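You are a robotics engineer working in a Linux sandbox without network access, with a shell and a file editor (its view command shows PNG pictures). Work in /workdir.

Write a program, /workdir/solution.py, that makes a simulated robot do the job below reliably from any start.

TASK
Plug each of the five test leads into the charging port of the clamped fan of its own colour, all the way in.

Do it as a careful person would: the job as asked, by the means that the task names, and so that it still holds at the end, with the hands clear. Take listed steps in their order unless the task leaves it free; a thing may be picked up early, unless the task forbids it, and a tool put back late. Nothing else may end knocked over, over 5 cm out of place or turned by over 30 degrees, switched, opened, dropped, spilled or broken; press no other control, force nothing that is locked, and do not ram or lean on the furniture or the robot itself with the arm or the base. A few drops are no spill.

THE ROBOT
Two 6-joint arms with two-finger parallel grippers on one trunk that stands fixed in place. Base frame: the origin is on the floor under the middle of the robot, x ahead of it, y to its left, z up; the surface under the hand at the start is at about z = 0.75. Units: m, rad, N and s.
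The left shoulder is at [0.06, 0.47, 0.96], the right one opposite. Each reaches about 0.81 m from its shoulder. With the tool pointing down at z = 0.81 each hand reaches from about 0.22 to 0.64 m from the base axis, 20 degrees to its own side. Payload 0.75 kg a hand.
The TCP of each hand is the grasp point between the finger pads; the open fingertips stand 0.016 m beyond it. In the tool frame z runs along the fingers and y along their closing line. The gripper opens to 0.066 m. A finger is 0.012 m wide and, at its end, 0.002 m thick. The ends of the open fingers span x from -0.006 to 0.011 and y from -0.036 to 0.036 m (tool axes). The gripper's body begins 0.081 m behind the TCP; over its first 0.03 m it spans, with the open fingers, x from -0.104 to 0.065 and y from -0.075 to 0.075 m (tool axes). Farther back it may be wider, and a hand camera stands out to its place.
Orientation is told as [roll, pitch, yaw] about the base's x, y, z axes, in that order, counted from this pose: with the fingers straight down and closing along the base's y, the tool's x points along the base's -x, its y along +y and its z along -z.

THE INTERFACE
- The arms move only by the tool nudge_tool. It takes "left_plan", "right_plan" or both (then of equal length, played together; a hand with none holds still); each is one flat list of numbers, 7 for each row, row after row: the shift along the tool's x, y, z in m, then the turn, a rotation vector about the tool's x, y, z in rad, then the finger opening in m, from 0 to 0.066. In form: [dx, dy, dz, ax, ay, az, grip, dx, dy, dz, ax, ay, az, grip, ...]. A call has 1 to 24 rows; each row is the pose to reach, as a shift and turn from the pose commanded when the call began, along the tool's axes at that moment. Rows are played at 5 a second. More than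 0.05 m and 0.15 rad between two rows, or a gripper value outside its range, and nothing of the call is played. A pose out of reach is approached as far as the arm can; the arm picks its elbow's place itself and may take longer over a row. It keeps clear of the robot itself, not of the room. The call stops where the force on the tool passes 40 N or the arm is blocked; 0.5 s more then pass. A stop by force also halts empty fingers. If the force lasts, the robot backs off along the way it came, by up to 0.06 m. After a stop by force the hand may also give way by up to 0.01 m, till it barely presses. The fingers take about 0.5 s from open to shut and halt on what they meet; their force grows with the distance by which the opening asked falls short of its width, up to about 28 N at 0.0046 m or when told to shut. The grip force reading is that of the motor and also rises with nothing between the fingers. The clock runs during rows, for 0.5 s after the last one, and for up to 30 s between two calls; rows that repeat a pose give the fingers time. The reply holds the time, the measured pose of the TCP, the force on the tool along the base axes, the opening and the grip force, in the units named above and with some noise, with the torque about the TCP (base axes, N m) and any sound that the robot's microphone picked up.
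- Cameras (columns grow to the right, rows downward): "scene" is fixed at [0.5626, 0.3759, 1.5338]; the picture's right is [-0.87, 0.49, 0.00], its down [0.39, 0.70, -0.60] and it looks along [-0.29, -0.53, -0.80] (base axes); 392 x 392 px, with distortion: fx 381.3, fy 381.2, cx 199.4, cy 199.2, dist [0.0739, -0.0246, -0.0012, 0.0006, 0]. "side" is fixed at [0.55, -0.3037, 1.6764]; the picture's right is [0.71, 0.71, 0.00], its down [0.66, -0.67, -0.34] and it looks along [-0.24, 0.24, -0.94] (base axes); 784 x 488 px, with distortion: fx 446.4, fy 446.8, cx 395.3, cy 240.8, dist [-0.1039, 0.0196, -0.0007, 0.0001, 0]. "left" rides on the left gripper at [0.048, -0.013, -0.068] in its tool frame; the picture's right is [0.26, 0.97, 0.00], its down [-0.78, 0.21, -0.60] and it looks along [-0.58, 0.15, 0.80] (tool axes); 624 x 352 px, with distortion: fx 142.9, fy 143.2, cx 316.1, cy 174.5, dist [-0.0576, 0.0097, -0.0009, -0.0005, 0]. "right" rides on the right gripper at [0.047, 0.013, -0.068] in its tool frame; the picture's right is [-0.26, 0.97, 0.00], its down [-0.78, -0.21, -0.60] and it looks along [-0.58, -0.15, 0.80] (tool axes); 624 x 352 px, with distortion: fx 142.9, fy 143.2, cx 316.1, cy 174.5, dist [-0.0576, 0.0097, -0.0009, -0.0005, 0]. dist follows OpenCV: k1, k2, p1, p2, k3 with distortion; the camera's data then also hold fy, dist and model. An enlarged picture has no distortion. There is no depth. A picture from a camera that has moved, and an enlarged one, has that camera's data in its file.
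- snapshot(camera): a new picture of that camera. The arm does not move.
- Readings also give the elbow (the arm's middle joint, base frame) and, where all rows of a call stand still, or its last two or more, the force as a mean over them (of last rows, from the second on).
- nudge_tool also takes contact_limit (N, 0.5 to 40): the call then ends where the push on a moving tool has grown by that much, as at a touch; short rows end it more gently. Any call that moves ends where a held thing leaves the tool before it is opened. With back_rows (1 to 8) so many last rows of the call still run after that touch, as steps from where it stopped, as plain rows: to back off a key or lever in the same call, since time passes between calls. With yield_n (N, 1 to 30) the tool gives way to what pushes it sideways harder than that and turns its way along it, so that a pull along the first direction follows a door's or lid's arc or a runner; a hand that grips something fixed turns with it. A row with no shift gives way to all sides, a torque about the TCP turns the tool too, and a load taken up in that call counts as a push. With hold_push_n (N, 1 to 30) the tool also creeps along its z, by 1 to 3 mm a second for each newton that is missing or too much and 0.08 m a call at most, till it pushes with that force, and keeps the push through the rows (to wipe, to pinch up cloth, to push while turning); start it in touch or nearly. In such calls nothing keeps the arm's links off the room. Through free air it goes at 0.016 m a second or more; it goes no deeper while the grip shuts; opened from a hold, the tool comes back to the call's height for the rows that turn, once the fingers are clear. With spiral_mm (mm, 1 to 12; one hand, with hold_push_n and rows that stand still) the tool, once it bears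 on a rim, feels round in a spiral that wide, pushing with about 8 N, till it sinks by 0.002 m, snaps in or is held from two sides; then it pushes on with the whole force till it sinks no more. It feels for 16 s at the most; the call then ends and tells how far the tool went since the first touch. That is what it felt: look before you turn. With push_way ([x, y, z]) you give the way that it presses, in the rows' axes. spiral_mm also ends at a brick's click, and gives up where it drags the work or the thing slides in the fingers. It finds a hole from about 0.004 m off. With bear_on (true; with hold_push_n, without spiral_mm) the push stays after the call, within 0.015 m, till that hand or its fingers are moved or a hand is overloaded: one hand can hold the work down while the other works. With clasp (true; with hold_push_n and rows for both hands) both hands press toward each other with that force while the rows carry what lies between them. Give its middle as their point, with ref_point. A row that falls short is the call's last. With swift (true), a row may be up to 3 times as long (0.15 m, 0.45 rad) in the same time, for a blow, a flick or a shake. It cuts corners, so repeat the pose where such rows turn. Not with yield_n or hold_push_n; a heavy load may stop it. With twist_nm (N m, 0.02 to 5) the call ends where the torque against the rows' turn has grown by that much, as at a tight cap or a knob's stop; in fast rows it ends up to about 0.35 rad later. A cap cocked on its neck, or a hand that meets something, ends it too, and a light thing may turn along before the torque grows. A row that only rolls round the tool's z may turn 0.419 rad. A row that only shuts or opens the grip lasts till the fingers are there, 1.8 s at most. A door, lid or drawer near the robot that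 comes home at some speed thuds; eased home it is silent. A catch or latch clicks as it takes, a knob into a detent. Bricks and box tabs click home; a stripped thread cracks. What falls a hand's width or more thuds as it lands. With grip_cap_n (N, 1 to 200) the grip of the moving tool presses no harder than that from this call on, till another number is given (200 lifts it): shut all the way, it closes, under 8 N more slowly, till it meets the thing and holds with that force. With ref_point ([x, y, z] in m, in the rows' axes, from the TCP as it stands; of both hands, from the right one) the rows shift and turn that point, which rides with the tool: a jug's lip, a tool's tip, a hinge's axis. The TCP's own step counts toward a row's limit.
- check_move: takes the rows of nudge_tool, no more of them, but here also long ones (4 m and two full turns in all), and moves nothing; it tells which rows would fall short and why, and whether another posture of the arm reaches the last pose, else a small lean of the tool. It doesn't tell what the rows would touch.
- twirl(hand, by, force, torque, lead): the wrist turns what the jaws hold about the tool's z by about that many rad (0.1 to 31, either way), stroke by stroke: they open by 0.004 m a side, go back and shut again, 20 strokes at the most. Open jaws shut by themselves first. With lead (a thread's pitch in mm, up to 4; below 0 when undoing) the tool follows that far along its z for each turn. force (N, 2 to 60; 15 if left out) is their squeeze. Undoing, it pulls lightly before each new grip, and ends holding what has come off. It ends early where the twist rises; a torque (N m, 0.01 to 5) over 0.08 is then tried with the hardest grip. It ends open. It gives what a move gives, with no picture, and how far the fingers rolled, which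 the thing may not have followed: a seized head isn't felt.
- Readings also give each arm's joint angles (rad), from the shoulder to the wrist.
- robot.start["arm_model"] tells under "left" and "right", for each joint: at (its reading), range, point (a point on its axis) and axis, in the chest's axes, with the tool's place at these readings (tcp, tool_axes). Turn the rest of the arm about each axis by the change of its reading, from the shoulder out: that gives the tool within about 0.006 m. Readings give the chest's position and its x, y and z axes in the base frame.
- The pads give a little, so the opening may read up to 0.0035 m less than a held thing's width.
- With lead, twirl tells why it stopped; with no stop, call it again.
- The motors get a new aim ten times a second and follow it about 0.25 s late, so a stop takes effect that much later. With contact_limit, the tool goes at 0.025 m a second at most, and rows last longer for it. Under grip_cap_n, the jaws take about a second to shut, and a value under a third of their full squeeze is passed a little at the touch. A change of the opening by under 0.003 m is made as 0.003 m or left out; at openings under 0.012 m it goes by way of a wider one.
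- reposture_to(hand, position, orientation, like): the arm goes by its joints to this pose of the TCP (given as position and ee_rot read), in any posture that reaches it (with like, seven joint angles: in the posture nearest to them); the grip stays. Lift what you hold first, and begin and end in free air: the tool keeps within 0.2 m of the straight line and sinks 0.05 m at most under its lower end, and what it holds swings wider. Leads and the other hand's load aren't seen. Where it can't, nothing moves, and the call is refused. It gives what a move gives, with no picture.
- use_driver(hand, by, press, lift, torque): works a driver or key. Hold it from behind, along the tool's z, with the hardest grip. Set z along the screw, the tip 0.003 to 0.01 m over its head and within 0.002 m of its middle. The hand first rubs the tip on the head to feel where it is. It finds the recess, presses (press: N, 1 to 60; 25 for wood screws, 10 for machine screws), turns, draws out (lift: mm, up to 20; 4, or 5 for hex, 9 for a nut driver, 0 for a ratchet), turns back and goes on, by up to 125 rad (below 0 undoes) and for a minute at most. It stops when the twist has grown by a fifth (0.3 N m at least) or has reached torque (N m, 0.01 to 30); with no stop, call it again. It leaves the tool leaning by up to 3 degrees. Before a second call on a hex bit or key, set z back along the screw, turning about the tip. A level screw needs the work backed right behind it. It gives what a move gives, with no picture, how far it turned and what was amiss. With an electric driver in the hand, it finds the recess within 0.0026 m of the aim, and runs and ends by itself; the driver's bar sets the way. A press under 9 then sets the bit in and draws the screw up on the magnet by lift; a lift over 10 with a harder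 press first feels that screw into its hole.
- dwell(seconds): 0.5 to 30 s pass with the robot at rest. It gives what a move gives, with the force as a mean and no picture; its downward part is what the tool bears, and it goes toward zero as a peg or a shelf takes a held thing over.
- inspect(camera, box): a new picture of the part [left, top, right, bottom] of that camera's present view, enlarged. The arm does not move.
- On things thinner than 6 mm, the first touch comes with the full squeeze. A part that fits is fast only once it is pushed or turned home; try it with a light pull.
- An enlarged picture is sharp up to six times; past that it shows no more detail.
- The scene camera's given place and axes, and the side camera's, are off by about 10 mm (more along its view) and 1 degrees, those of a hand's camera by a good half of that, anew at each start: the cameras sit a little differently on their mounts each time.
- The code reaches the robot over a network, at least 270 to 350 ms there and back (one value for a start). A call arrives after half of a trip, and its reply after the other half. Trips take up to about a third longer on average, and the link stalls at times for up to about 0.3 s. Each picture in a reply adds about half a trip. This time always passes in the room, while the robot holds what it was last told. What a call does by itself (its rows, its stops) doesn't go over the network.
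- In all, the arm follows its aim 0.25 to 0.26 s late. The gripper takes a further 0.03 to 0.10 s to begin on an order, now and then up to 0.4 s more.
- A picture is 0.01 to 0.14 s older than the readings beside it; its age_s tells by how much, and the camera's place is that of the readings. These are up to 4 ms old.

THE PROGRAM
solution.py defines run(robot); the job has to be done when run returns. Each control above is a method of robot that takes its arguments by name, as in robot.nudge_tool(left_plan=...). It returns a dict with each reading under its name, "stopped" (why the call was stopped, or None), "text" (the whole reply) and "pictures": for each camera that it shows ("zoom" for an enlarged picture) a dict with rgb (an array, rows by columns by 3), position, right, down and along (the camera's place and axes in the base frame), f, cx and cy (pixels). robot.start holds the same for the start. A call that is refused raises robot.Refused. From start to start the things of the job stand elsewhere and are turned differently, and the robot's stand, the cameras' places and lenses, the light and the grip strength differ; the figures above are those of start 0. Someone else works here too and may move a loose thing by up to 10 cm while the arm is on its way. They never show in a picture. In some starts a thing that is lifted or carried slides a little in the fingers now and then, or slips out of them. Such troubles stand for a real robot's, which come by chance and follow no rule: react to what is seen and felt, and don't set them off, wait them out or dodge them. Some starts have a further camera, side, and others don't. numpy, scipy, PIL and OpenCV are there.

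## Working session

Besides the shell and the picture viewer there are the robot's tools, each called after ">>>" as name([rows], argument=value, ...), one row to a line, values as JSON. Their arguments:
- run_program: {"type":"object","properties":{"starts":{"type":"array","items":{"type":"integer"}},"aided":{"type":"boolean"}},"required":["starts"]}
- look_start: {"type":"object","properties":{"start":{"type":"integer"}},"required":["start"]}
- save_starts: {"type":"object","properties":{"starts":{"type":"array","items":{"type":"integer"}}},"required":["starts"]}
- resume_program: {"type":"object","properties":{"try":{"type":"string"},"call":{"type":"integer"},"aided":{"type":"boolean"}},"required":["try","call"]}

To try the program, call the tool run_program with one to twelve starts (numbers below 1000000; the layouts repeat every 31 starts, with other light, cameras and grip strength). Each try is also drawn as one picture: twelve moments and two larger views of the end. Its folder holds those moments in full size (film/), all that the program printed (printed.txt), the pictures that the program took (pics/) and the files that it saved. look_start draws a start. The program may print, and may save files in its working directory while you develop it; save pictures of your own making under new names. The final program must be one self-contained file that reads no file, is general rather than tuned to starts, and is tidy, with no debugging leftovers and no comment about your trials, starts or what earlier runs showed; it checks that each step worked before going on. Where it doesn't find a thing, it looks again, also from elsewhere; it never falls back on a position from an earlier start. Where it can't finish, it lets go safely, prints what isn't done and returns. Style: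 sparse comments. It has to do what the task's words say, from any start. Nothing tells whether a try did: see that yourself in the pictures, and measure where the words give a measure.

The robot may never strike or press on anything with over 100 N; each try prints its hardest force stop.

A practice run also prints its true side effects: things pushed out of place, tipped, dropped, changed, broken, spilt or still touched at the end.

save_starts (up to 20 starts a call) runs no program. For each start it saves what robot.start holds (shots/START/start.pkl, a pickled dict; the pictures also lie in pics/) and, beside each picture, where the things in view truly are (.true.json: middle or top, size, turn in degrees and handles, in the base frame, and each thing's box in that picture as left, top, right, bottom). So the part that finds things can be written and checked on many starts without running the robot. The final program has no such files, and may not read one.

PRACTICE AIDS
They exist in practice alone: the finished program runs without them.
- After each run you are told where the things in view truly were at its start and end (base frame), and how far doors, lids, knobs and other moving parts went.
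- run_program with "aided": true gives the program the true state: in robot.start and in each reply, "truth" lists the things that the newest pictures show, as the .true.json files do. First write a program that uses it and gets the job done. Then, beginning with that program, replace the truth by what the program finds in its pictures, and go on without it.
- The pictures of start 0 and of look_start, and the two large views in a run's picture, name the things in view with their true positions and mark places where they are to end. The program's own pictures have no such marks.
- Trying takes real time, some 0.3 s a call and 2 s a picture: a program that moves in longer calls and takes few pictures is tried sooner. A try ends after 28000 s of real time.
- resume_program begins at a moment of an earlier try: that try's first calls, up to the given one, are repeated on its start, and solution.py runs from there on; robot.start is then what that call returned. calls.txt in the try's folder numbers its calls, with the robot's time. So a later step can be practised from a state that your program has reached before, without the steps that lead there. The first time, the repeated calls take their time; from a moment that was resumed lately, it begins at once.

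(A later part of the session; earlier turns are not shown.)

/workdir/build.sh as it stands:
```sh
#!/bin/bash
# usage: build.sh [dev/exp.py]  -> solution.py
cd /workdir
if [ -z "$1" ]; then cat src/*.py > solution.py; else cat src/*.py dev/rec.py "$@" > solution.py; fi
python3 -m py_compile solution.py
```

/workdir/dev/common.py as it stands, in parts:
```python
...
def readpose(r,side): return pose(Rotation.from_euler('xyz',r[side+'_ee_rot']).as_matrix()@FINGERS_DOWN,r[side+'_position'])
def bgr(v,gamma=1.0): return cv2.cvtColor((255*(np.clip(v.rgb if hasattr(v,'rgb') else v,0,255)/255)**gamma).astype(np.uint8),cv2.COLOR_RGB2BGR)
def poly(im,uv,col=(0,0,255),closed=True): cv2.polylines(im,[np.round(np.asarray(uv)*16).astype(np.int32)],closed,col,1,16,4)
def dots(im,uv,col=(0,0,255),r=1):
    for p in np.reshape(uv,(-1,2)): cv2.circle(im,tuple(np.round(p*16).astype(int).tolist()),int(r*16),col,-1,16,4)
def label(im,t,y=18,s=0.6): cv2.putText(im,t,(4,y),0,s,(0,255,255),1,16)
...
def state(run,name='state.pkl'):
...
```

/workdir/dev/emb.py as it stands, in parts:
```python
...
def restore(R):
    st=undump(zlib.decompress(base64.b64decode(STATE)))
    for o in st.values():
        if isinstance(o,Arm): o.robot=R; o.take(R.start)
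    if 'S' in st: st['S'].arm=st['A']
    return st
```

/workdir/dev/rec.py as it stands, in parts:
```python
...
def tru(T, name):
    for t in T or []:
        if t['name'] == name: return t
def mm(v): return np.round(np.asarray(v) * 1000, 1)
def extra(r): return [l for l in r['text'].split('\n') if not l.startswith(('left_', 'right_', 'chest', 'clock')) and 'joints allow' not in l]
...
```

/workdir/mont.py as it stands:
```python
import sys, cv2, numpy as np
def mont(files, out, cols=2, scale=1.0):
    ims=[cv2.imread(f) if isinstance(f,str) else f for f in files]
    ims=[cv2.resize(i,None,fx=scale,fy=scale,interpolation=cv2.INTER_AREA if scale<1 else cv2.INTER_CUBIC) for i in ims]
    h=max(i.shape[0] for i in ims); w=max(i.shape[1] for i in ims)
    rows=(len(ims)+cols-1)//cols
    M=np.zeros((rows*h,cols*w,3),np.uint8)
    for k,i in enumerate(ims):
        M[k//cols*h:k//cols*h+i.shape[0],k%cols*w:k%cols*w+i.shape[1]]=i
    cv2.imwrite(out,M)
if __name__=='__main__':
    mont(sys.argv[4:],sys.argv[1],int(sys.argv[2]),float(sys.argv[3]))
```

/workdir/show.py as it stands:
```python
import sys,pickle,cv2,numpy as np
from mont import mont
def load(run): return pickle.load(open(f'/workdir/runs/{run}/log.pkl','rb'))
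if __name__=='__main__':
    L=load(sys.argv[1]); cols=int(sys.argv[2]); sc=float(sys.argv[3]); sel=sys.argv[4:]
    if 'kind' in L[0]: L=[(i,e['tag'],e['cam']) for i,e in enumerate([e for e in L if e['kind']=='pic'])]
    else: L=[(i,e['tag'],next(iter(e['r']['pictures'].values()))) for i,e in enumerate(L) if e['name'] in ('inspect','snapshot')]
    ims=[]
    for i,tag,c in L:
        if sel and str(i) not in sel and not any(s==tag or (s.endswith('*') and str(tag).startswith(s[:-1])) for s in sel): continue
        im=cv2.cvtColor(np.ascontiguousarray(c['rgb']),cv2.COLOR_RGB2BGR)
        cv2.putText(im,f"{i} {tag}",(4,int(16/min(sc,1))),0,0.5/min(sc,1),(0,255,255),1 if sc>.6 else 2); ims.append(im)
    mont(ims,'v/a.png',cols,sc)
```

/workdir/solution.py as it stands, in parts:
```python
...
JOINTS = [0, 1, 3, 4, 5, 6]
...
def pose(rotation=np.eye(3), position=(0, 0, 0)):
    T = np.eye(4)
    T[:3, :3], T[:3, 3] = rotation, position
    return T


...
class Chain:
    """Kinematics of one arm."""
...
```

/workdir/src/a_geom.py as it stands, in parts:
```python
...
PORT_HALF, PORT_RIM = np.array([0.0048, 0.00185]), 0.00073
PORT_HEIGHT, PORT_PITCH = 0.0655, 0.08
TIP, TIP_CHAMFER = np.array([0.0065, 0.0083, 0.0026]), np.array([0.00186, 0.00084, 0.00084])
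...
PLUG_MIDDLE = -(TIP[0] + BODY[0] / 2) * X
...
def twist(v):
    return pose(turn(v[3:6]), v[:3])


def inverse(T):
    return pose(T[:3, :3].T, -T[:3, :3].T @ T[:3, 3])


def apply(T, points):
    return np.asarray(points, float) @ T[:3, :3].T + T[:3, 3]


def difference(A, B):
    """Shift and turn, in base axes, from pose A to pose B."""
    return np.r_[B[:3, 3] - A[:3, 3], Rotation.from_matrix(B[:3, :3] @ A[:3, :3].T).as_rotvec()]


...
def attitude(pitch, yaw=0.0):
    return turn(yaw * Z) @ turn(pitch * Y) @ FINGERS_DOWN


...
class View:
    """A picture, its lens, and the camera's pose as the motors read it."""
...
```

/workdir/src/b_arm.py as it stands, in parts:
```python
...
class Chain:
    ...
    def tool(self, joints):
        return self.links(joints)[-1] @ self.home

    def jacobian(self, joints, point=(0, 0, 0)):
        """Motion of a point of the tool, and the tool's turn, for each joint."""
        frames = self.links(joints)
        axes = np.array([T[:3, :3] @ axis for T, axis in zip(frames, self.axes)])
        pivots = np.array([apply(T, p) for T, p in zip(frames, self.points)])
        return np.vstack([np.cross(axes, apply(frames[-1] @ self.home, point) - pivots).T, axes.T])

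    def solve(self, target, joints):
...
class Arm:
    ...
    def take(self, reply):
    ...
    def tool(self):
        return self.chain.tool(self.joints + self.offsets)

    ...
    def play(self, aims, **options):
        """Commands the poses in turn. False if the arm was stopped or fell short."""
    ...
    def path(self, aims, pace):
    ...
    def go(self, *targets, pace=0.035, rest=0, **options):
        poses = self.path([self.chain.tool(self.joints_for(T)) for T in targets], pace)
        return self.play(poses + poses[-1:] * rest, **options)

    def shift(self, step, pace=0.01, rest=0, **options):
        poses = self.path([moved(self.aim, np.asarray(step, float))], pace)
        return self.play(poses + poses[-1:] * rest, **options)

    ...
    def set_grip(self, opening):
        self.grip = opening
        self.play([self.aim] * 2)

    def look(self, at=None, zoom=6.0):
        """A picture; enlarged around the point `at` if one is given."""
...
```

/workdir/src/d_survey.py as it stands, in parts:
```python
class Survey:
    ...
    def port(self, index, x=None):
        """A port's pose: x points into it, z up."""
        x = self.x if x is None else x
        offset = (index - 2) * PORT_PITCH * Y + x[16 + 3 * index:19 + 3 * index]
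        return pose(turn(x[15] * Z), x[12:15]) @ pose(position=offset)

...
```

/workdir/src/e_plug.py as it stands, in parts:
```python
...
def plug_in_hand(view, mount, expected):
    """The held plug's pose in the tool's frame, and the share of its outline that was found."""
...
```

>>> resume_program(try="015_start0", call=50, aided=true)

```text
start 0: the program ran to its end; ended at 94 s after 26 calls; force stops 0; side effects: ct plug white is still touched; picture: runs/016_start0/film.png
truly, at the start (base frame, m): black test lead middle [0.352, 0.086, 0.753]; black plug middle [0.348, 0.068, 0.754], turned -86.0 degrees; pink test lead middle [0.351, -0.006, 0.753]; pink plug middle [0.348, -0.033, 0.754], turned -86.0 degrees; white test lead middle [0.351, -0.095, 0.753]; white plug middle [0.348, -0.134, 0.754], turned -94.0 degrees; blue test lead middle [0.355, -0.18, 0.753]; blue plug middle [0.36, -0.218, 0.754], turned -90.0 degrees; yellow test lead middle [0.359, -0.237, 0.753]; yellow plug middle [0.376, -0.251, 0.754], turned -93.0 degrees
truly, at the end (base frame, m): black test lead middle [0.352, 0.086, 0.753]; black plug middle [0.348, 0.068, 0.754], turned -86.0 degrees; pink test lead middle [0.351, -0.006, 0.753]; pink plug middle [0.348, -0.033, 0.754], turned -86.0 degrees; white test lead middle [0.367, -0.126, 0.781]; white plug middle [0.385, -0.179, 0.814], turned -90.0 degrees; blue test lead middle [0.355, -0.18, 0.753]; blue plug middle [0.36, -0.218, 0.754], turned -90.0 degrees; yellow test lead middle [0.359, -0.237, 0.753]; yellow plug middle [0.376, -0.251, 0.754], turned -93.0 degrees
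.1 -0.4 -2.9 -1.3 -0.9] lag [-0.3 -0.7 -1.7 -3.5 -6.1 -6.2] F [-1.2 -2.1 -0.1] 0.0112 []
push [-3.3  0.4 -0.3 -2.8 -0.9  6.2] lag [-5.2  2.5 -7.9 -0.4 -3.8 -7.3] F [-3.14 -2.71 -0.05] 0.0112 []
push [-1.6  0.6  0.7 -2.7 -0.4  9.2] lag [-7.2  5.5 -9.1 -0.8 -5.5 -2.2] F [-4.24 -4.27 -0.17] 0.0112 []
push [-0.7  0.7  0.2  2.1  5.7  0.7] lag [ -7.7   7.  -10.  -10.9  -6.8   0.5] F [-5.78 -5.15  0.54] 0.0112 []
   held [  0.3  -0.   -0.4  -7.1  -4.3 -11.2] 0.7285714285714285 {'name': 'white plug', 'centre': [0.383, -0.179, 0.817], 'size': [0.012, 0.008, 0.038], 'yaw': -90.0, 'tilt': 89, 'foot_top_z': [0.812, 0.821]}
push [ 0.9  1.4  0.2 -0.8  1.5 -0.2] lag [-12.7   6.1  -8.5  -6.6 -10.   -7.4] F [-7.61 -5.35  2.75] 0.0112 []
push [ 0.9  1.4  0.1 -2.7  1.4 -0.9] lag [-19.5   7.8 -10.9  -3.4 -13.5 -16.6] F [-9.49 -6.83  4.26] 0.0112 []
push [ 1.1  1.3 -0.1 -2.6  3.8  4.2] lag [-23.7   9.9 -13.7  -6.  -15.1 -14. ] F [-10.61  -4.75   8.39] 0.0112 []
   held [  0.7  -0.2  -0.9 -12.8  27.3 -16.9] 0.6482758620689655 {'name': 'white plug', 'centre': [0.385, -0.179, 0.817], 'size': [0.012, 0.008, 0.038], 'yaw': -89.0, 'tilt': 89, 'foot_top_z': [0.812, 0.821]}
push [ 1.2  1.3 -0.2 -2.4  8.5 11.2] lag [-26.1  12.2 -16.1 -15.7 -17.3   0.4] F [-12.78  -5.68   8.28] 0.0112 []
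push [ 1.3  0.9 -0.2 -0.6  7.1  2.8] lag [-30.2  14.7 -19.9 -18.6 -18.7  -4.5] F [-14.7   -6.38   8.58] 0.0112 []
push [ 1.4  0.9 -0.3 -0.6  7.1  2.8] lag [-34.3  16.9 -23.4 -22.2 -20.1  -4.3] F [-17.92  -9.29  10.49] 0.0112 []
   held [  0.2  -0.1  -0.5 -13.4  25.3 -15.1] 0.6164383561643836 {'name': 'white plug', 'centre': [0.385, -0.179, 0.817], 'size': [0.012, 0.008, 0.038], 'yaw': -89.0, 'tilt': 89, 'foot_top_z': [0.812, 0.821]}
push [ 1.6  0.6 -1.4 -2.6  5.7 -0.8] lag [-39.3  16.4 -27.1 -20.3 -21.1 -13. ] F [-18.11  -7.92  11.23] 0.0112 []
push [ 1.7  0.6 -1.9 -4.4  8.1  4.6] lag [-42.8  15.7 -30.  -23.7 -22.5  -8.7] F [-22.2  -11.25   9.83] 0.0112 []
push [ 1.8  0.8 -3.1 -7.3  7.   6.7] lag [-48.1  12.2 -32.8 -21.2 -22.6 -11.4] F [-23.6  -11.99   8.85] 0.0112 []
   held [  -0.9    0.1    3.6    0.2 -193.2   -1.2] 0.6866666666666666 {'name': 'white plug', 'centre': [0.385, -0.179, 0.814], 'size': [0.012, 0.008, 0.038], 'yaw': -89.0, 'tilt': 96, 'foot_top_z': [0.808, 0.821]}
push [ 2.   0.5 -3.3 -9.2 11.2  5. ] lag [-51.4   8.7 -32.6 -26.1 -28.2  -8.2] F [-23.11 -10.89   6.36] 0.0112 []
push [ 2.1  0.5 -3.2 -5.3 11.2  2.3] lag [-54.7   7.6 -36.2 -30.1 -27.8  -9.1] F [-21.96  -8.34   7.19] 0.0112 []
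```

```bash
cd /workdir; head -9 runs/016_start0/printed.txt; python3 show.py 016_start0 2 1
```

```text
0.8311688311688312
 [-18.6  -1.5   2.8   4.8 -44.8 -13.8] lag [-10.2   8.  -13.1   2.3  -3.  -19.5] F [-3.8 -4.   0.7] 0.0114 ['5.87 times; it has an f, cx and cy of its own']
go [-13.3  -0.4  -0.1   0.7   2.1   2.3] lag [ -8.8   9.2 -15.5   0.7   3.9  -8.3] F [-5.4 -4.6  1. ] 0.0112 []
cor [-5.1 -0.2 -0.1  3.7  0.8 -1.7] lag [ -7.   10.7 -18.3  -2.4   7.9  -7.2] F [-3.8 -4.8  1.1] 0.0112 []
cor [-4.3 -0.3  0.6  0.9  0.7 -4.7] lag [ -5.2  11.1 -15.7  -4.8   4.8  -7.7] F [-4.  -4.3  0.8] 0.0112 []
cor [-4.2 -0.4 -0.3 -1.   0.7 -3.3] lag [ -3.5   8.7 -12.9  -5.1   2.8  -8.5] F [-4.2 -4.9  1.3] 0.0112 []
cor [-4.1 -0.5 -0.9 -4.8  2.9 -1.5] lag [-1.7  3.8 -7.3 -6.6 -3.2 -5.4] F [-3.8 -5.9  0.5] 0.0112 []
cor [-3.4  0.1 -0.4 -2.9 -1.3 -0.9] lag [-0.3 -0.7 -1.7 -3.5 -6.1 -6.2] F [-1.2 -2.1 -0.1] 0.0112 []
push [-3.3  0.4 -0.3 -2.8 -0.9  6.2] lag [-5.2  2.5 -7.9 -0.4 -3.8 -7.3] F [-3.14 -2.71 -0.05] 0.0112 []
```

View /workdir/v/a.png

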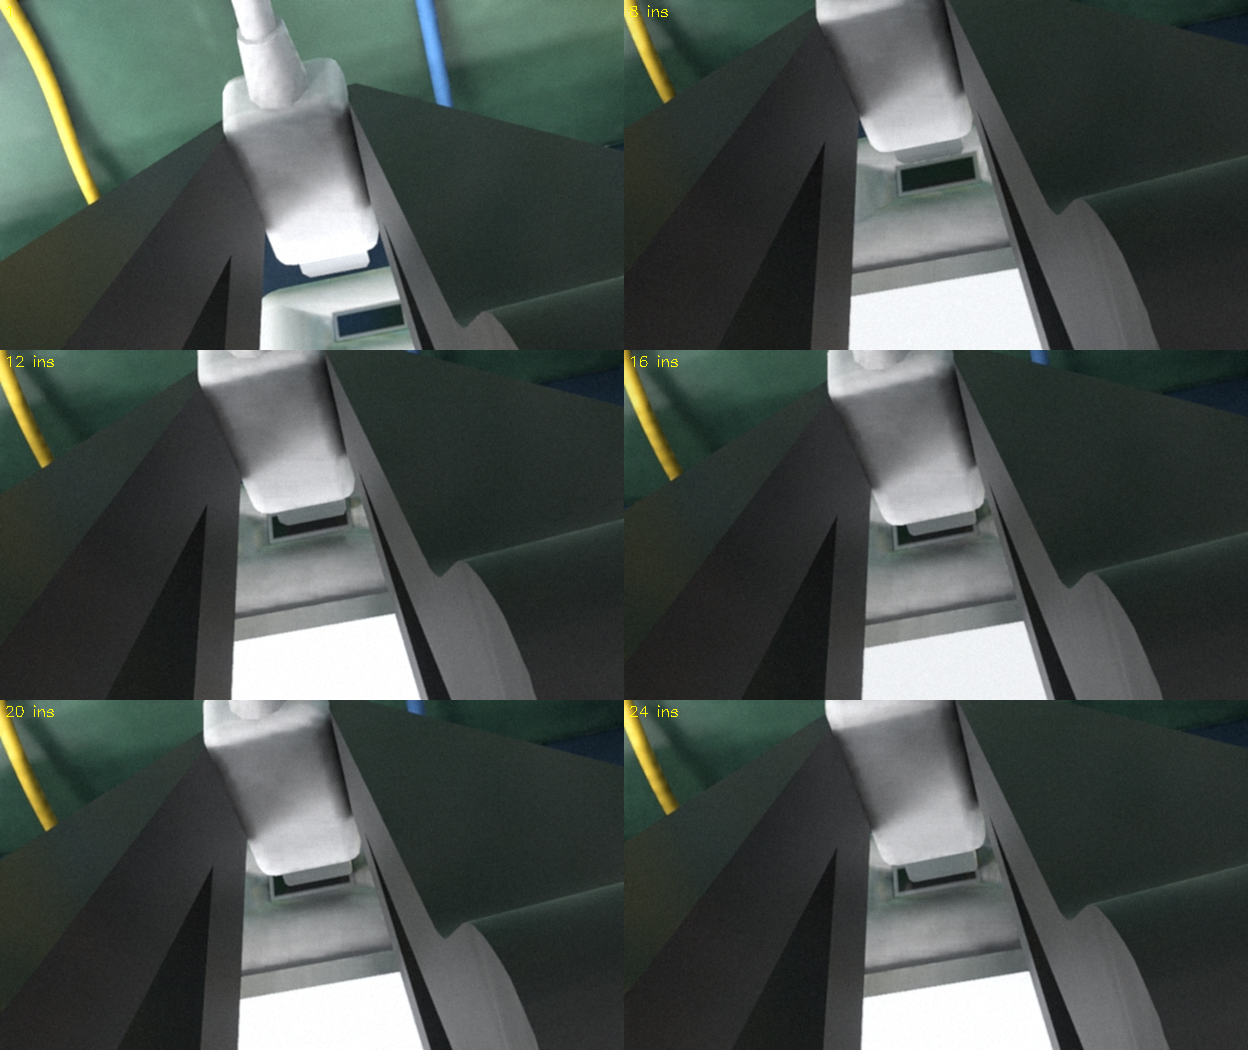

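```bash
cd /workdir; cat > dev/t_k.py <<'E'
exec(open('/workdir/dev/common.py').read())
st=state('015_start0'); A=st['A']
L=load('016_start0'); lag=[];tau=[]
for e in L:
    if e['name']!='nudge_tool': continue
    row=np.array(e['kw']['right_plan'][-7:]); A.aim=A.aim@twist(row[:6]); A.take(e['r'])
    lag.append(A.chain.solve(A.aim,A.joints)-A.joints); tau.append(-A.chain.jacobian(A.joints).T@np.r_[A.force,e['r']['right_wrist_torque']])
    print(mm(A.joints),mm(lag[-1]),tau[-1].round(2))
lag=np.array(lag);tau=np.array(tau)
print([np.polyfit(lag[8:,j],tau[8:,j],1).round(2) for j in range(6)])
print(A.chain.jacobian(A.joints,(-.0154,0,.02)))
E
python3 dev/t_k.py
```

```text
[ 870.3  336.8 1976.9 -367.5  623.2 1152.4] [ -8.8   9.2 -15.5   0.7   3.9  -8.3] [-0.18 -0.38 -2.38 -0.3  -1.13 -0.04]
[ 854.   349.4 1955.7 -361.   624.7 1134.4] [ -7.   10.7 -18.3  -2.4   7.9  -7.2] [ 0.44 -0.29 -2.07 -0.18 -1.11 -0.07]
[ 853.7  350.4 1950.7 -361.7  631.6 1135.8] [ -5.2  11.1 -15.7  -4.8   4.8  -7.7] [ 0.28 -0.34 -2.   -0.29 -1.01 -0.15]
[ 853.7  353.1 1950.5 -363.8  630.6 1136.1] [ -3.5   8.7 -12.9  -5.1   2.8  -8.5] [ 0.33 -0.3  -2.19 -0.2  -1.2  -0.05]
[ 853.6  355.6 1947.7 -362.6  634.5 1132.2] [-1.7  3.8 -7.3 -6.6 -3.2 -5.4] [ 0.84 -0.63 -2.52 -0.21 -1.31 -0.14]
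[ 854.1  355.3 1947.7 -367.2  631.5 1136.2] [-0.3 -0.7 -1.7 -3.5 -6.1 -6.2] [ 0.4  -0.39 -0.99 -0.1  -0.54 -0.09]
[ 853.2  355.  1947.7 -364.9  629.6 1126.8] [-5.2  2.5 -7.9 -0.4 -3.8 -7.3] [-0.05 -0.51 -1.57 -0.19 -0.71 -0.03]
[ 849.7  355.2 1942.4 -360.5  632.6 1116. ] [-7.2  5.5 -9.1 -0.8 -5.5 -2.2] [ 0.09 -0.75 -2.29 -0.19 -1.03 -0.01]
[ 845.   358.4 1937.3 -348.3  634.  1111.1] [ -7.7   7.  -10.  -10.9  -6.8   0.5] [-0.06 -0.72 -2.81 -0.31 -1.35 -0.03]
[ 846.   362.9 1930.9 -356.   636.9 1117.6] [-12.7   6.1  -8.5  -6.6 -10.   -7.4] [-0.56  0.08 -2.71 -0.48 -1.42 -0.04]
[ 846.7  363.9 1929.6 -357.5  639.1 1119.4] [-19.5   7.8 -10.9  -3.4 -13.5 -16.6] [-0.62  0.48 -3.17 -0.51 -1.76 -0.05]
[ 844.4  364.  1929.2 -352.3  638.4 1108.4] [-23.7   9.9 -13.7  -6.  -15.1 -14. ] [-1.48  2.13 -1.98 -0.55 -1.66 -0.09]
[ 841.4  364.  1928.2 -343.   638.6 1091.3] [-26.1  12.2 -16.1 -15.7 -17.3   0.4] [-1.91  1.93 -2.72 -0.67 -1.88 -0.03]
[ 841.6  364.  1928.9 -346.   638.  1102.6] [-30.2  14.7 -19.9 -18.6 -18.7  -4.5] [-2.25  1.54 -3.63 -0.89 -2.41  0.01]
[ 841.4  364.4 1928.7 -346.   637.8 1102.4] [-34.3  16.9 -23.4 -22.2 -20.1  -4.3] [-2.3   2.15 -4.44 -0.99 -2.8  -0.05]
[ 842.3  367.5 1928.6 -351.4  637.4 1111.1] [-39.3  16.4 -27.1 -20.3 -21.1 -13. ] [-2.67  2.3  -4.18 -1.19 -2.82 -0.12]
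[ 840.9  369.2 1927.3 -348.   637.8 1101.5] [-42.8  15.7 -30.  -23.7 -22.5  -8.7] [-2.89  1.32 -6.28 -1.37 -3.5  -0.1 ]
[ 842.1  372.9 1926.3 -352.6  637.  1104. ] [-48.1  12.2 -32.8 -21.2 -22.6 -11.4] [-3.06  0.68 -7.13 -1.54 -3.77 -0.13]
[ 840.6  374.8 1922.4 -347.   642.4 1098.7] [-51.4   8.7 -32.6 -26.1 -28.2  -8.2] [-3.35 -0.27 -7.38 -1.57 -3.63 -0.03]
[ 839.5  373.7 1923.9 -345.   639.1 1099.9] [-54.7   7.6 -36.2 -30.1 -27.8  -9.1] [-3.66  0.13 -6.43 -1.76 -3.36 -0.15]
[array([75.43,  0.39]), array([210.01,  -1.39]), array([176.65,  -0.56]), array([51.8, -0.1]), array([126.09,  -0.18]), array([ 4.83, -0.03])]
[[-0.2969 -0.0978 -0.2698 -0.1089 -0.0926 -0.    ]
 [ 0.3409 -0.109  -0.3007  0.0483 -0.1946 -0.0155]
 [ 0.     -0.4487 -0.2838 -0.0414 -0.0436 -0.0006]
 [ 0.     -0.7443 -0.7443  0.4991 -0.8505  0.3016]
 [ 0.      0.6679  0.6679  0.5561  0.4612  0.0339]
 [ 1.      0.     -0.     -0.6646 -0.2528 -0.9528]]
```

```bash
cd /workdir; sed -n '/^def run/,$p' runs/010_start0/solution.py; cat > dev/t_k2.py <<'E'
exec(open('/workdir/dev/common.py').read())
import matplotlib
E
python3 - <<'E'
exec(open('/workdir/dev/common.py').read())
st=load('014_start0')[0]['r']; C=Chain(st,'right')
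L=[e for e in load('010_start0') if e['kind']=='move' and e['side']=='right']
Q=[];Aq=[]
for e in L:
    r=e['r']; q=C.solve(readpose(r,'right'),np.array(r['right_joint angles'])[JOINTS]); Q.append(q); Aq.append(C.solve(pose(e['cR'],e['cp']),q))
Q=np.array(Q);Aq=np.array(Aq); q0=Q[3]
im=np.full((6*170,1300,3),255,np.uint8)
for j in range(6):
    for D,col in ((Aq,(200,120,0)),(Q,(0,0,220))):
        uv=np.c_[np.arange(len(Q))*6,j*170+85-(D[:,j]-np.median(Q[:,j]))*1000*3]; poly(im,uv[2:],col,False); dots(im,uv[2:],col,1.5)
    cv2.line(im,(0,j*170),(1300,j*170),(0,0,0))
cv2.imwrite('v/a.png',im)
E
```

```text
def run(robot):
    rng=np.random.default_rng(0)
    LOG.append(dict(kind='start',r={k:v for k,v in robot.start.items() if k!='pictures'}))
    for side,y in (('right',-0.16),):
        A=Arm(robot,side); K=Kin(robot.start['arm_model'][side],np.array([0,0,0.96]))
        R=rpy2R([0,-0.35,0])
        A.go([0.34,y,0.85],R,hold=1)
        def goq(q,**kw):
            p,R,_=K.fk(q); A.go(p,R,**kw)
        q0=K.ik(A.cp,A.cR,np.array(A.last[side+'_joint angles'])[J6])
        for rep in range(2):
          for k in np.r_[np.linspace(0,0.045,46),np.linspace(0.045,0,46)]:
            goq(q0+k*np.array([1,1,-1,1,1,1]))
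        for i in range(10): A.by([0,0,0])
        for i in range(20): goq(q0+np.array([0,0,0,0,0,0.004*(i+1)]))
    save()
```

View /workdir/v/a.png

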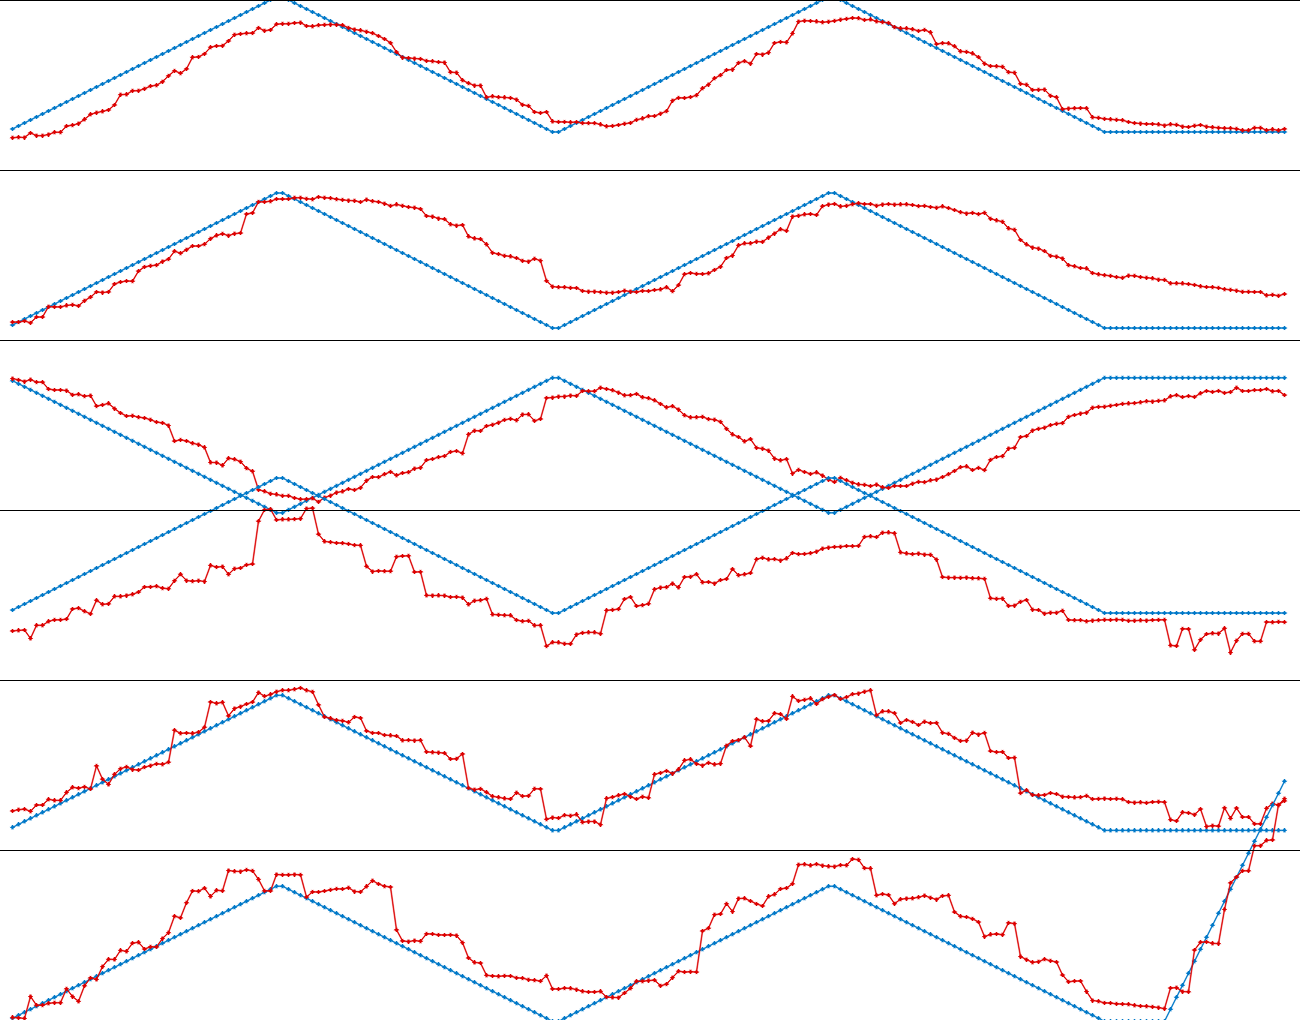

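```bash
cd /workdir
cat > dev/e3.py <<'E'
STIFF = np.array([75, 230, 170, 50, 120, 10.])
def main(R):
    st = restore(R); A, S = st['A'], st['S']; port = S.port(1)
    H = pose(attitude(-0.35).T, (-0.0154, 0, 0.0201))
    H, q = plug_in_hand(A.look(apply(A.tool @ H, PLUG_MIDDLE + .004 * X)), A.mount, H); print(q)
    def err(): return difference(np.eye(4), inverse(port) @ A.tool @ H)
    def say(t=''): print(t, mm(err()), 'lag', mm(A.chain.solve(A.aim, A.joints) - A.joints).round(), 'F', A.force.round(1), A.width, *extra(A.reply))
    def at(d): return port @ pose(position=(d, 0, 0)) @ inverse(H)
    def step(move, push, rest=1):
        J = A.chain.jacobian(A.joints + A.offsets, H[:3, 3]); Rp = port[:3, :3]
        dq = np.linalg.solve(J, np.r_[Rp @ move[:3], Rp @ move[3:]]) + J[:3].T @ Rp @ push / STIFF
        ps = A.path([A.chain.tool(A.chain.solve(A.aim, A.joints) + dq)], 0.002); A.play(ps + ps[-1:] * rest)
    A.go(at(-0.008), pace=0.004, rest=1); say('go')
    F = 0; adv = 0.002; R.tag = 'ins'
    for i in range(22):
        e = err(); m = -e * [0, .7, .7, .3, .3, .3]; m[0] = adv
        dF = 0 if adv == 0.002 else 2.5
        F += dF; step(m, dF * X); say('%4.1f' % F)
        p = err()[0] - e[0]; adv = 0.002 if p > 0.001 or err()[0] < -0.001 else max(p, 0)
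        if F > 28: break
    v = A.look(apply(A.tool @ H, PLUG_MIDDLE + .004 * X)); H2, q = plug_in_hand(v, A.mount, H); print('   held', mm(difference(np.eye(4), inverse(H) @ H2)), q, tru(R.truth, 'white plug'))
    step(np.zeros(6), -(F + 4) * X); say('relax')
    A.set_grip(0.024); say('open'); A.look(port[:3, 3]); A.shift([-0.01, 0, 0.03]); A.look(port[:3, 3]); A.shift([0.03, 0.03, 0.02], rest=1); A.look(port[:3, 3])
E
./build.sh dev/emb.py dev/e3.py
```

```text
(no output)
```

>>> resume_program(try="015_start0", call=50, aided=true)

```text
start 0: the program ran to its end; ended at 108 s after 32 calls; force stops 1, the hardest at 40 N; side effects: none; picture: runs/017_start0/film.png
truly, at the start (base frame, m): black test lead middle [0.352, 0.086, 0.753]; black plug middle [0.348, 0.068, 0.754], turned -86.0 degrees; pink test lead middle [0.351, -0.006, 0.753]; pink plug middle [0.348, -0.033, 0.754], turned -86.0 degrees; white test lead middle [0.351, -0.095, 0.753]; white plug middle [0.348, -0.134, 0.754], turned -94.0 degrees; blue test lead middle [0.355, -0.18, 0.753]; blue plug middle [0.36, -0.218, 0.754], turned -90.0 degrees; yellow test lead middle [0.359, -0.237, 0.753]; yellow plug middle [0.376, -0.251, 0.754], turned -93.0 degrees
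truly, at the end (base frame, m): black test lead middle [0.352, 0.086, 0.753]; black plug middle [0.348, 0.068, 0.754], turned -86.0 degrees; pink test lead middle [0.351, -0.006, 0.753]; pink plug middle [0.348, -0.033, 0.754], turned -86.0 degrees; white test lead middle [0.35, -0.103, 0.753]; white plug middle [0.341, -0.149, 0.754], turned -95.0 degrees; blue test lead middle [0.355, -0.18, 0.753]; blue plug middle [0.36, -0.218, 0.754], turned -90.0 degrees; yellow test lead middle [0.359, -0.237, 0.753]; yellow plug middle [0.376, -0.251, 0.754], turned -93.0 degrees
.0112
 0.0 [-4.4  0.2 -1.2  0.5  2.9 -2.8] lag [ -7.   5. -10.  -2.   1. -13.] F [-4.5 -4.5  0.9] 0.0112
 0.0 [-1.9 -0.3  0.2 -2.2  3.2 -2.7] lag [ -6.   5.  -7.  -3.  -5. -10.] F [-4.8 -5.   0.9] 0.0112
 0.0 [-1.  -0.1  0.1 -2.1  3.4 -0.7] lag [ -8.   6.  -9.  -4.  -5. -10.] F [-4.  -3.6  1.1] 0.0112
 2.5 [ 0.9 -0.4  0.3 -2.1  0.4 -0.7] lag [-16.   5. -12.  -7.  -7. -11.] F [-5.1 -2.2  0. ] 0.0112
 2.5 [ 1.  -0.2  0.1 -2.1  0.6  1.4] lag [-20.   9. -18.  -6.  -6. -13.] F [-10.2  -6.    2.1] 0.0112
 5.0 [ 1.8 -0.2 -0.3 -6.8  1.6  1.8] lag [-29.   4. -16. -11. -14. -11.] F [-11.3  -5.6   1.5] 0.0112
 7.5 [ 3.1  0.1 -0.1 -2.1  0.7 -0.6] lag [-38.   3. -20. -18. -14. -12.] F [-12.   -3.8   4.6] 0.0112
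 7.5 [ 3.2  0.1 -0.2 -2.1  0.7 -0.6] lag [-41.   5. -25. -16. -13. -18.] F [-15.2  -5.8   3. ] 0.0112
10.0 [ 3.5 -0.1 -0.1 -4.7  2.4 10.5] lag [-49.   4. -28. -25. -16.  -2.] F [-19.5  -7.5   2.9] 0.0112
12.5 [ 3.9 -0.3 -0.1 -2.8  2.4  8.1] lag [-58.   3. -33. -32. -17.   1.] F [-17.7  -4.9   0.8] 0.0112
15.0 [ 7.3 -0.9 -0.2  0.1  1.3  0.1] lag [-61.  -2. -31. -40. -19.   4.] F [-16.8  -1.    0.6] 0.0112 heard: snap
15.0 [ 7.4 -1.  -0.2  0.1  1.4  0.1] lag [-63.   2. -38. -38. -16.  -0.] F [-23.7  -7.5   1.7] 0.0112
17.5 [ 7.6 -1.1 -0.2 -1.9  1.2 -2.6] lag [-72.   1. -43. -42. -20.  -3.] F [-27.4  -9.6   0.7] 0.0112
20.0 [ 7.7 -1.1 -0.3 -4.7  5.4 -3.5] lag [-80.  -1. -44. -53. -28.   2.] F [-29.7  -8.8   2.5] 0.0112
22.5 [ 7.8 -0.9 -0.2 -6.6  4.2 -4.2] lag [-90.  -3. -47. -56. -34.  -1.] F [-32.3  -8.7   1.8] 0.0112
25.0 [ 7.9 -1.  -0.2 -6.6  4.2 -5.2] lag [-99.  -4. -50. -62. -38.  -2.] F [-35.8 -10.1   0.8] 0.0112
27.5 [ 8.1 -1.1 -0.3 -4.7  4.2 -6.6] lag [-107.   -5.  -55.  -69.  -41.   -2.] F [-35.8  -6.9   1.8] 0.0112
30.0 [ 7.8  0.  -0.1 -9.5  3.  -3.1] lag [0. 0. 0. 0. 0. 0.] F [-1.3 -0.4  0.7] 0.0112 stops so far: 1, the hardest at 40 N stopped in row 4 (right hand): the force on the tool passed its limit at 40 N (the readings are from after the stop); the commanded pose is now the measured one
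   held [-0.3  0.3 -3.   1.6 88.3 14.3] 0.4383561643835616 {'name': 'white plug', 'centre': [0.391, -0.18, 0.817], 'size': [0.012, 0.008, 0.038], 'yaw': -90.0, 'tilt': 89, 'foot_top_z': [0.812, 0.821]}
relax [-52.8  20.1 -19.6 -36.9  89.5  60.2] lag [11.  8.  3.  4.  6. -2.] F [0.5 0.1 1.7] 0.0112 stops so far: 1, the hardest at 40 N
open [-53.1  20.  -19.9 -37.   91.6  61.2] lag [12.  8.  3.  1.  6.  2.] F [0.9 1.1 2.4] 0.0242 stops so far: 1, the hardest at 40 N
```

```bash
cd /workdir; head -9 runs/017_start0/printed.txt; python3 show.py 017_start0 2 1
```

```text
0.8347826086956521
go [-13.2  -0.5  -0.5   2.2   2.9  -3.2] lag [ -8.   8. -15.  -0.   4. -13.] F [-5.3 -4.8  1.4] 0.0112
 0.0 [-10.3  -0.3   0.5   0.3   0.1  -2.8] lag [ -7.   8. -13.   2.   2. -14.] F [-5.6 -4.7  0.5] 0.0112
 0.0 [-9.1 -0.2  0.7  0.3  0.2 -2.8] lag [ -9.  11. -14.   2.   0. -16.] F [-5.1 -5.3  0.6] 0.0112
 0.0 [-7.   0.2 -0.   0.4  0.4 -2.8] lag [ -9.   9. -13.   2.   0. -16.] F [-5.1 -5.7  0.5] 0.0112
 0.0 [-4.4  0.2 -1.2  0.5  2.9 -2.8] lag [ -7.   5. -10.  -2.   1. -13.] F [-4.5 -4.5  0.9] 0.0112
 0.0 [-1.9 -0.3  0.2 -2.2  3.2 -2.7] lag [ -6.   5.  -7.  -3.  -5. -10.] F [-4.8 -5.   0.9] 0.0112
 0.0 [-1.  -0.1  0.1 -2.1  3.4 -0.7] lag [ -8.   6.  -9.  -4.  -5. -10.] F [-4.  -3.6  1.1] 0.0112
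 2.5 [ 0.9 -0.4  0.3 -2.1  0.4 -0.7] lag [-16.   5. -12.  -7.  -7. -11.] F [-5.1 -2.2  0. ] 0.0112
```

View /workdir/v/a.png

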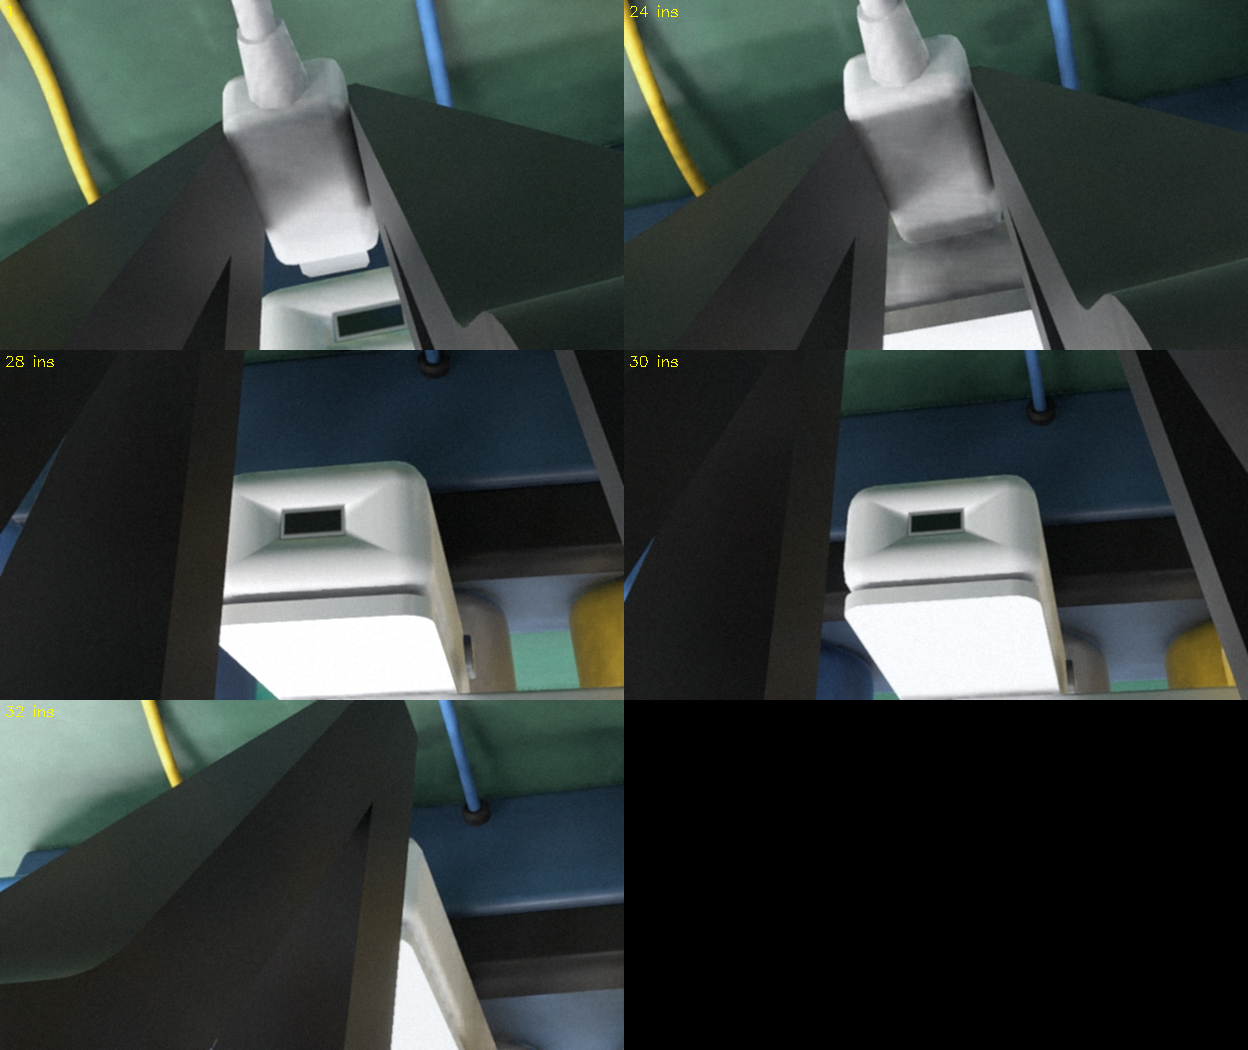

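```bash
cd /workdir; sed -i 's/PORT_HEIGHT, PORT_PITCH = 0.0655/PORT_HEIGHT, PORT_PITCH = 0.0665/' src/a_geom.py
python3 - <<'E'
exec(open('/workdir/dev/common.py').read())
ims=[]
for s in range(12):
    e=[e for e in load(f'013_start{s}') if e['kind']=='pic' and e['tag']=='over' and e['side']==('right' if s%2==0 else 'left')][0]
    im=bgr(View(e['cam']))[:260,90:540].copy(); label(im,f'{s} {e["side"]} {e["box"]}'); ims.append(im)
mont(ims,'v/a.png',3,1)
E
```

```text
(no output)
```

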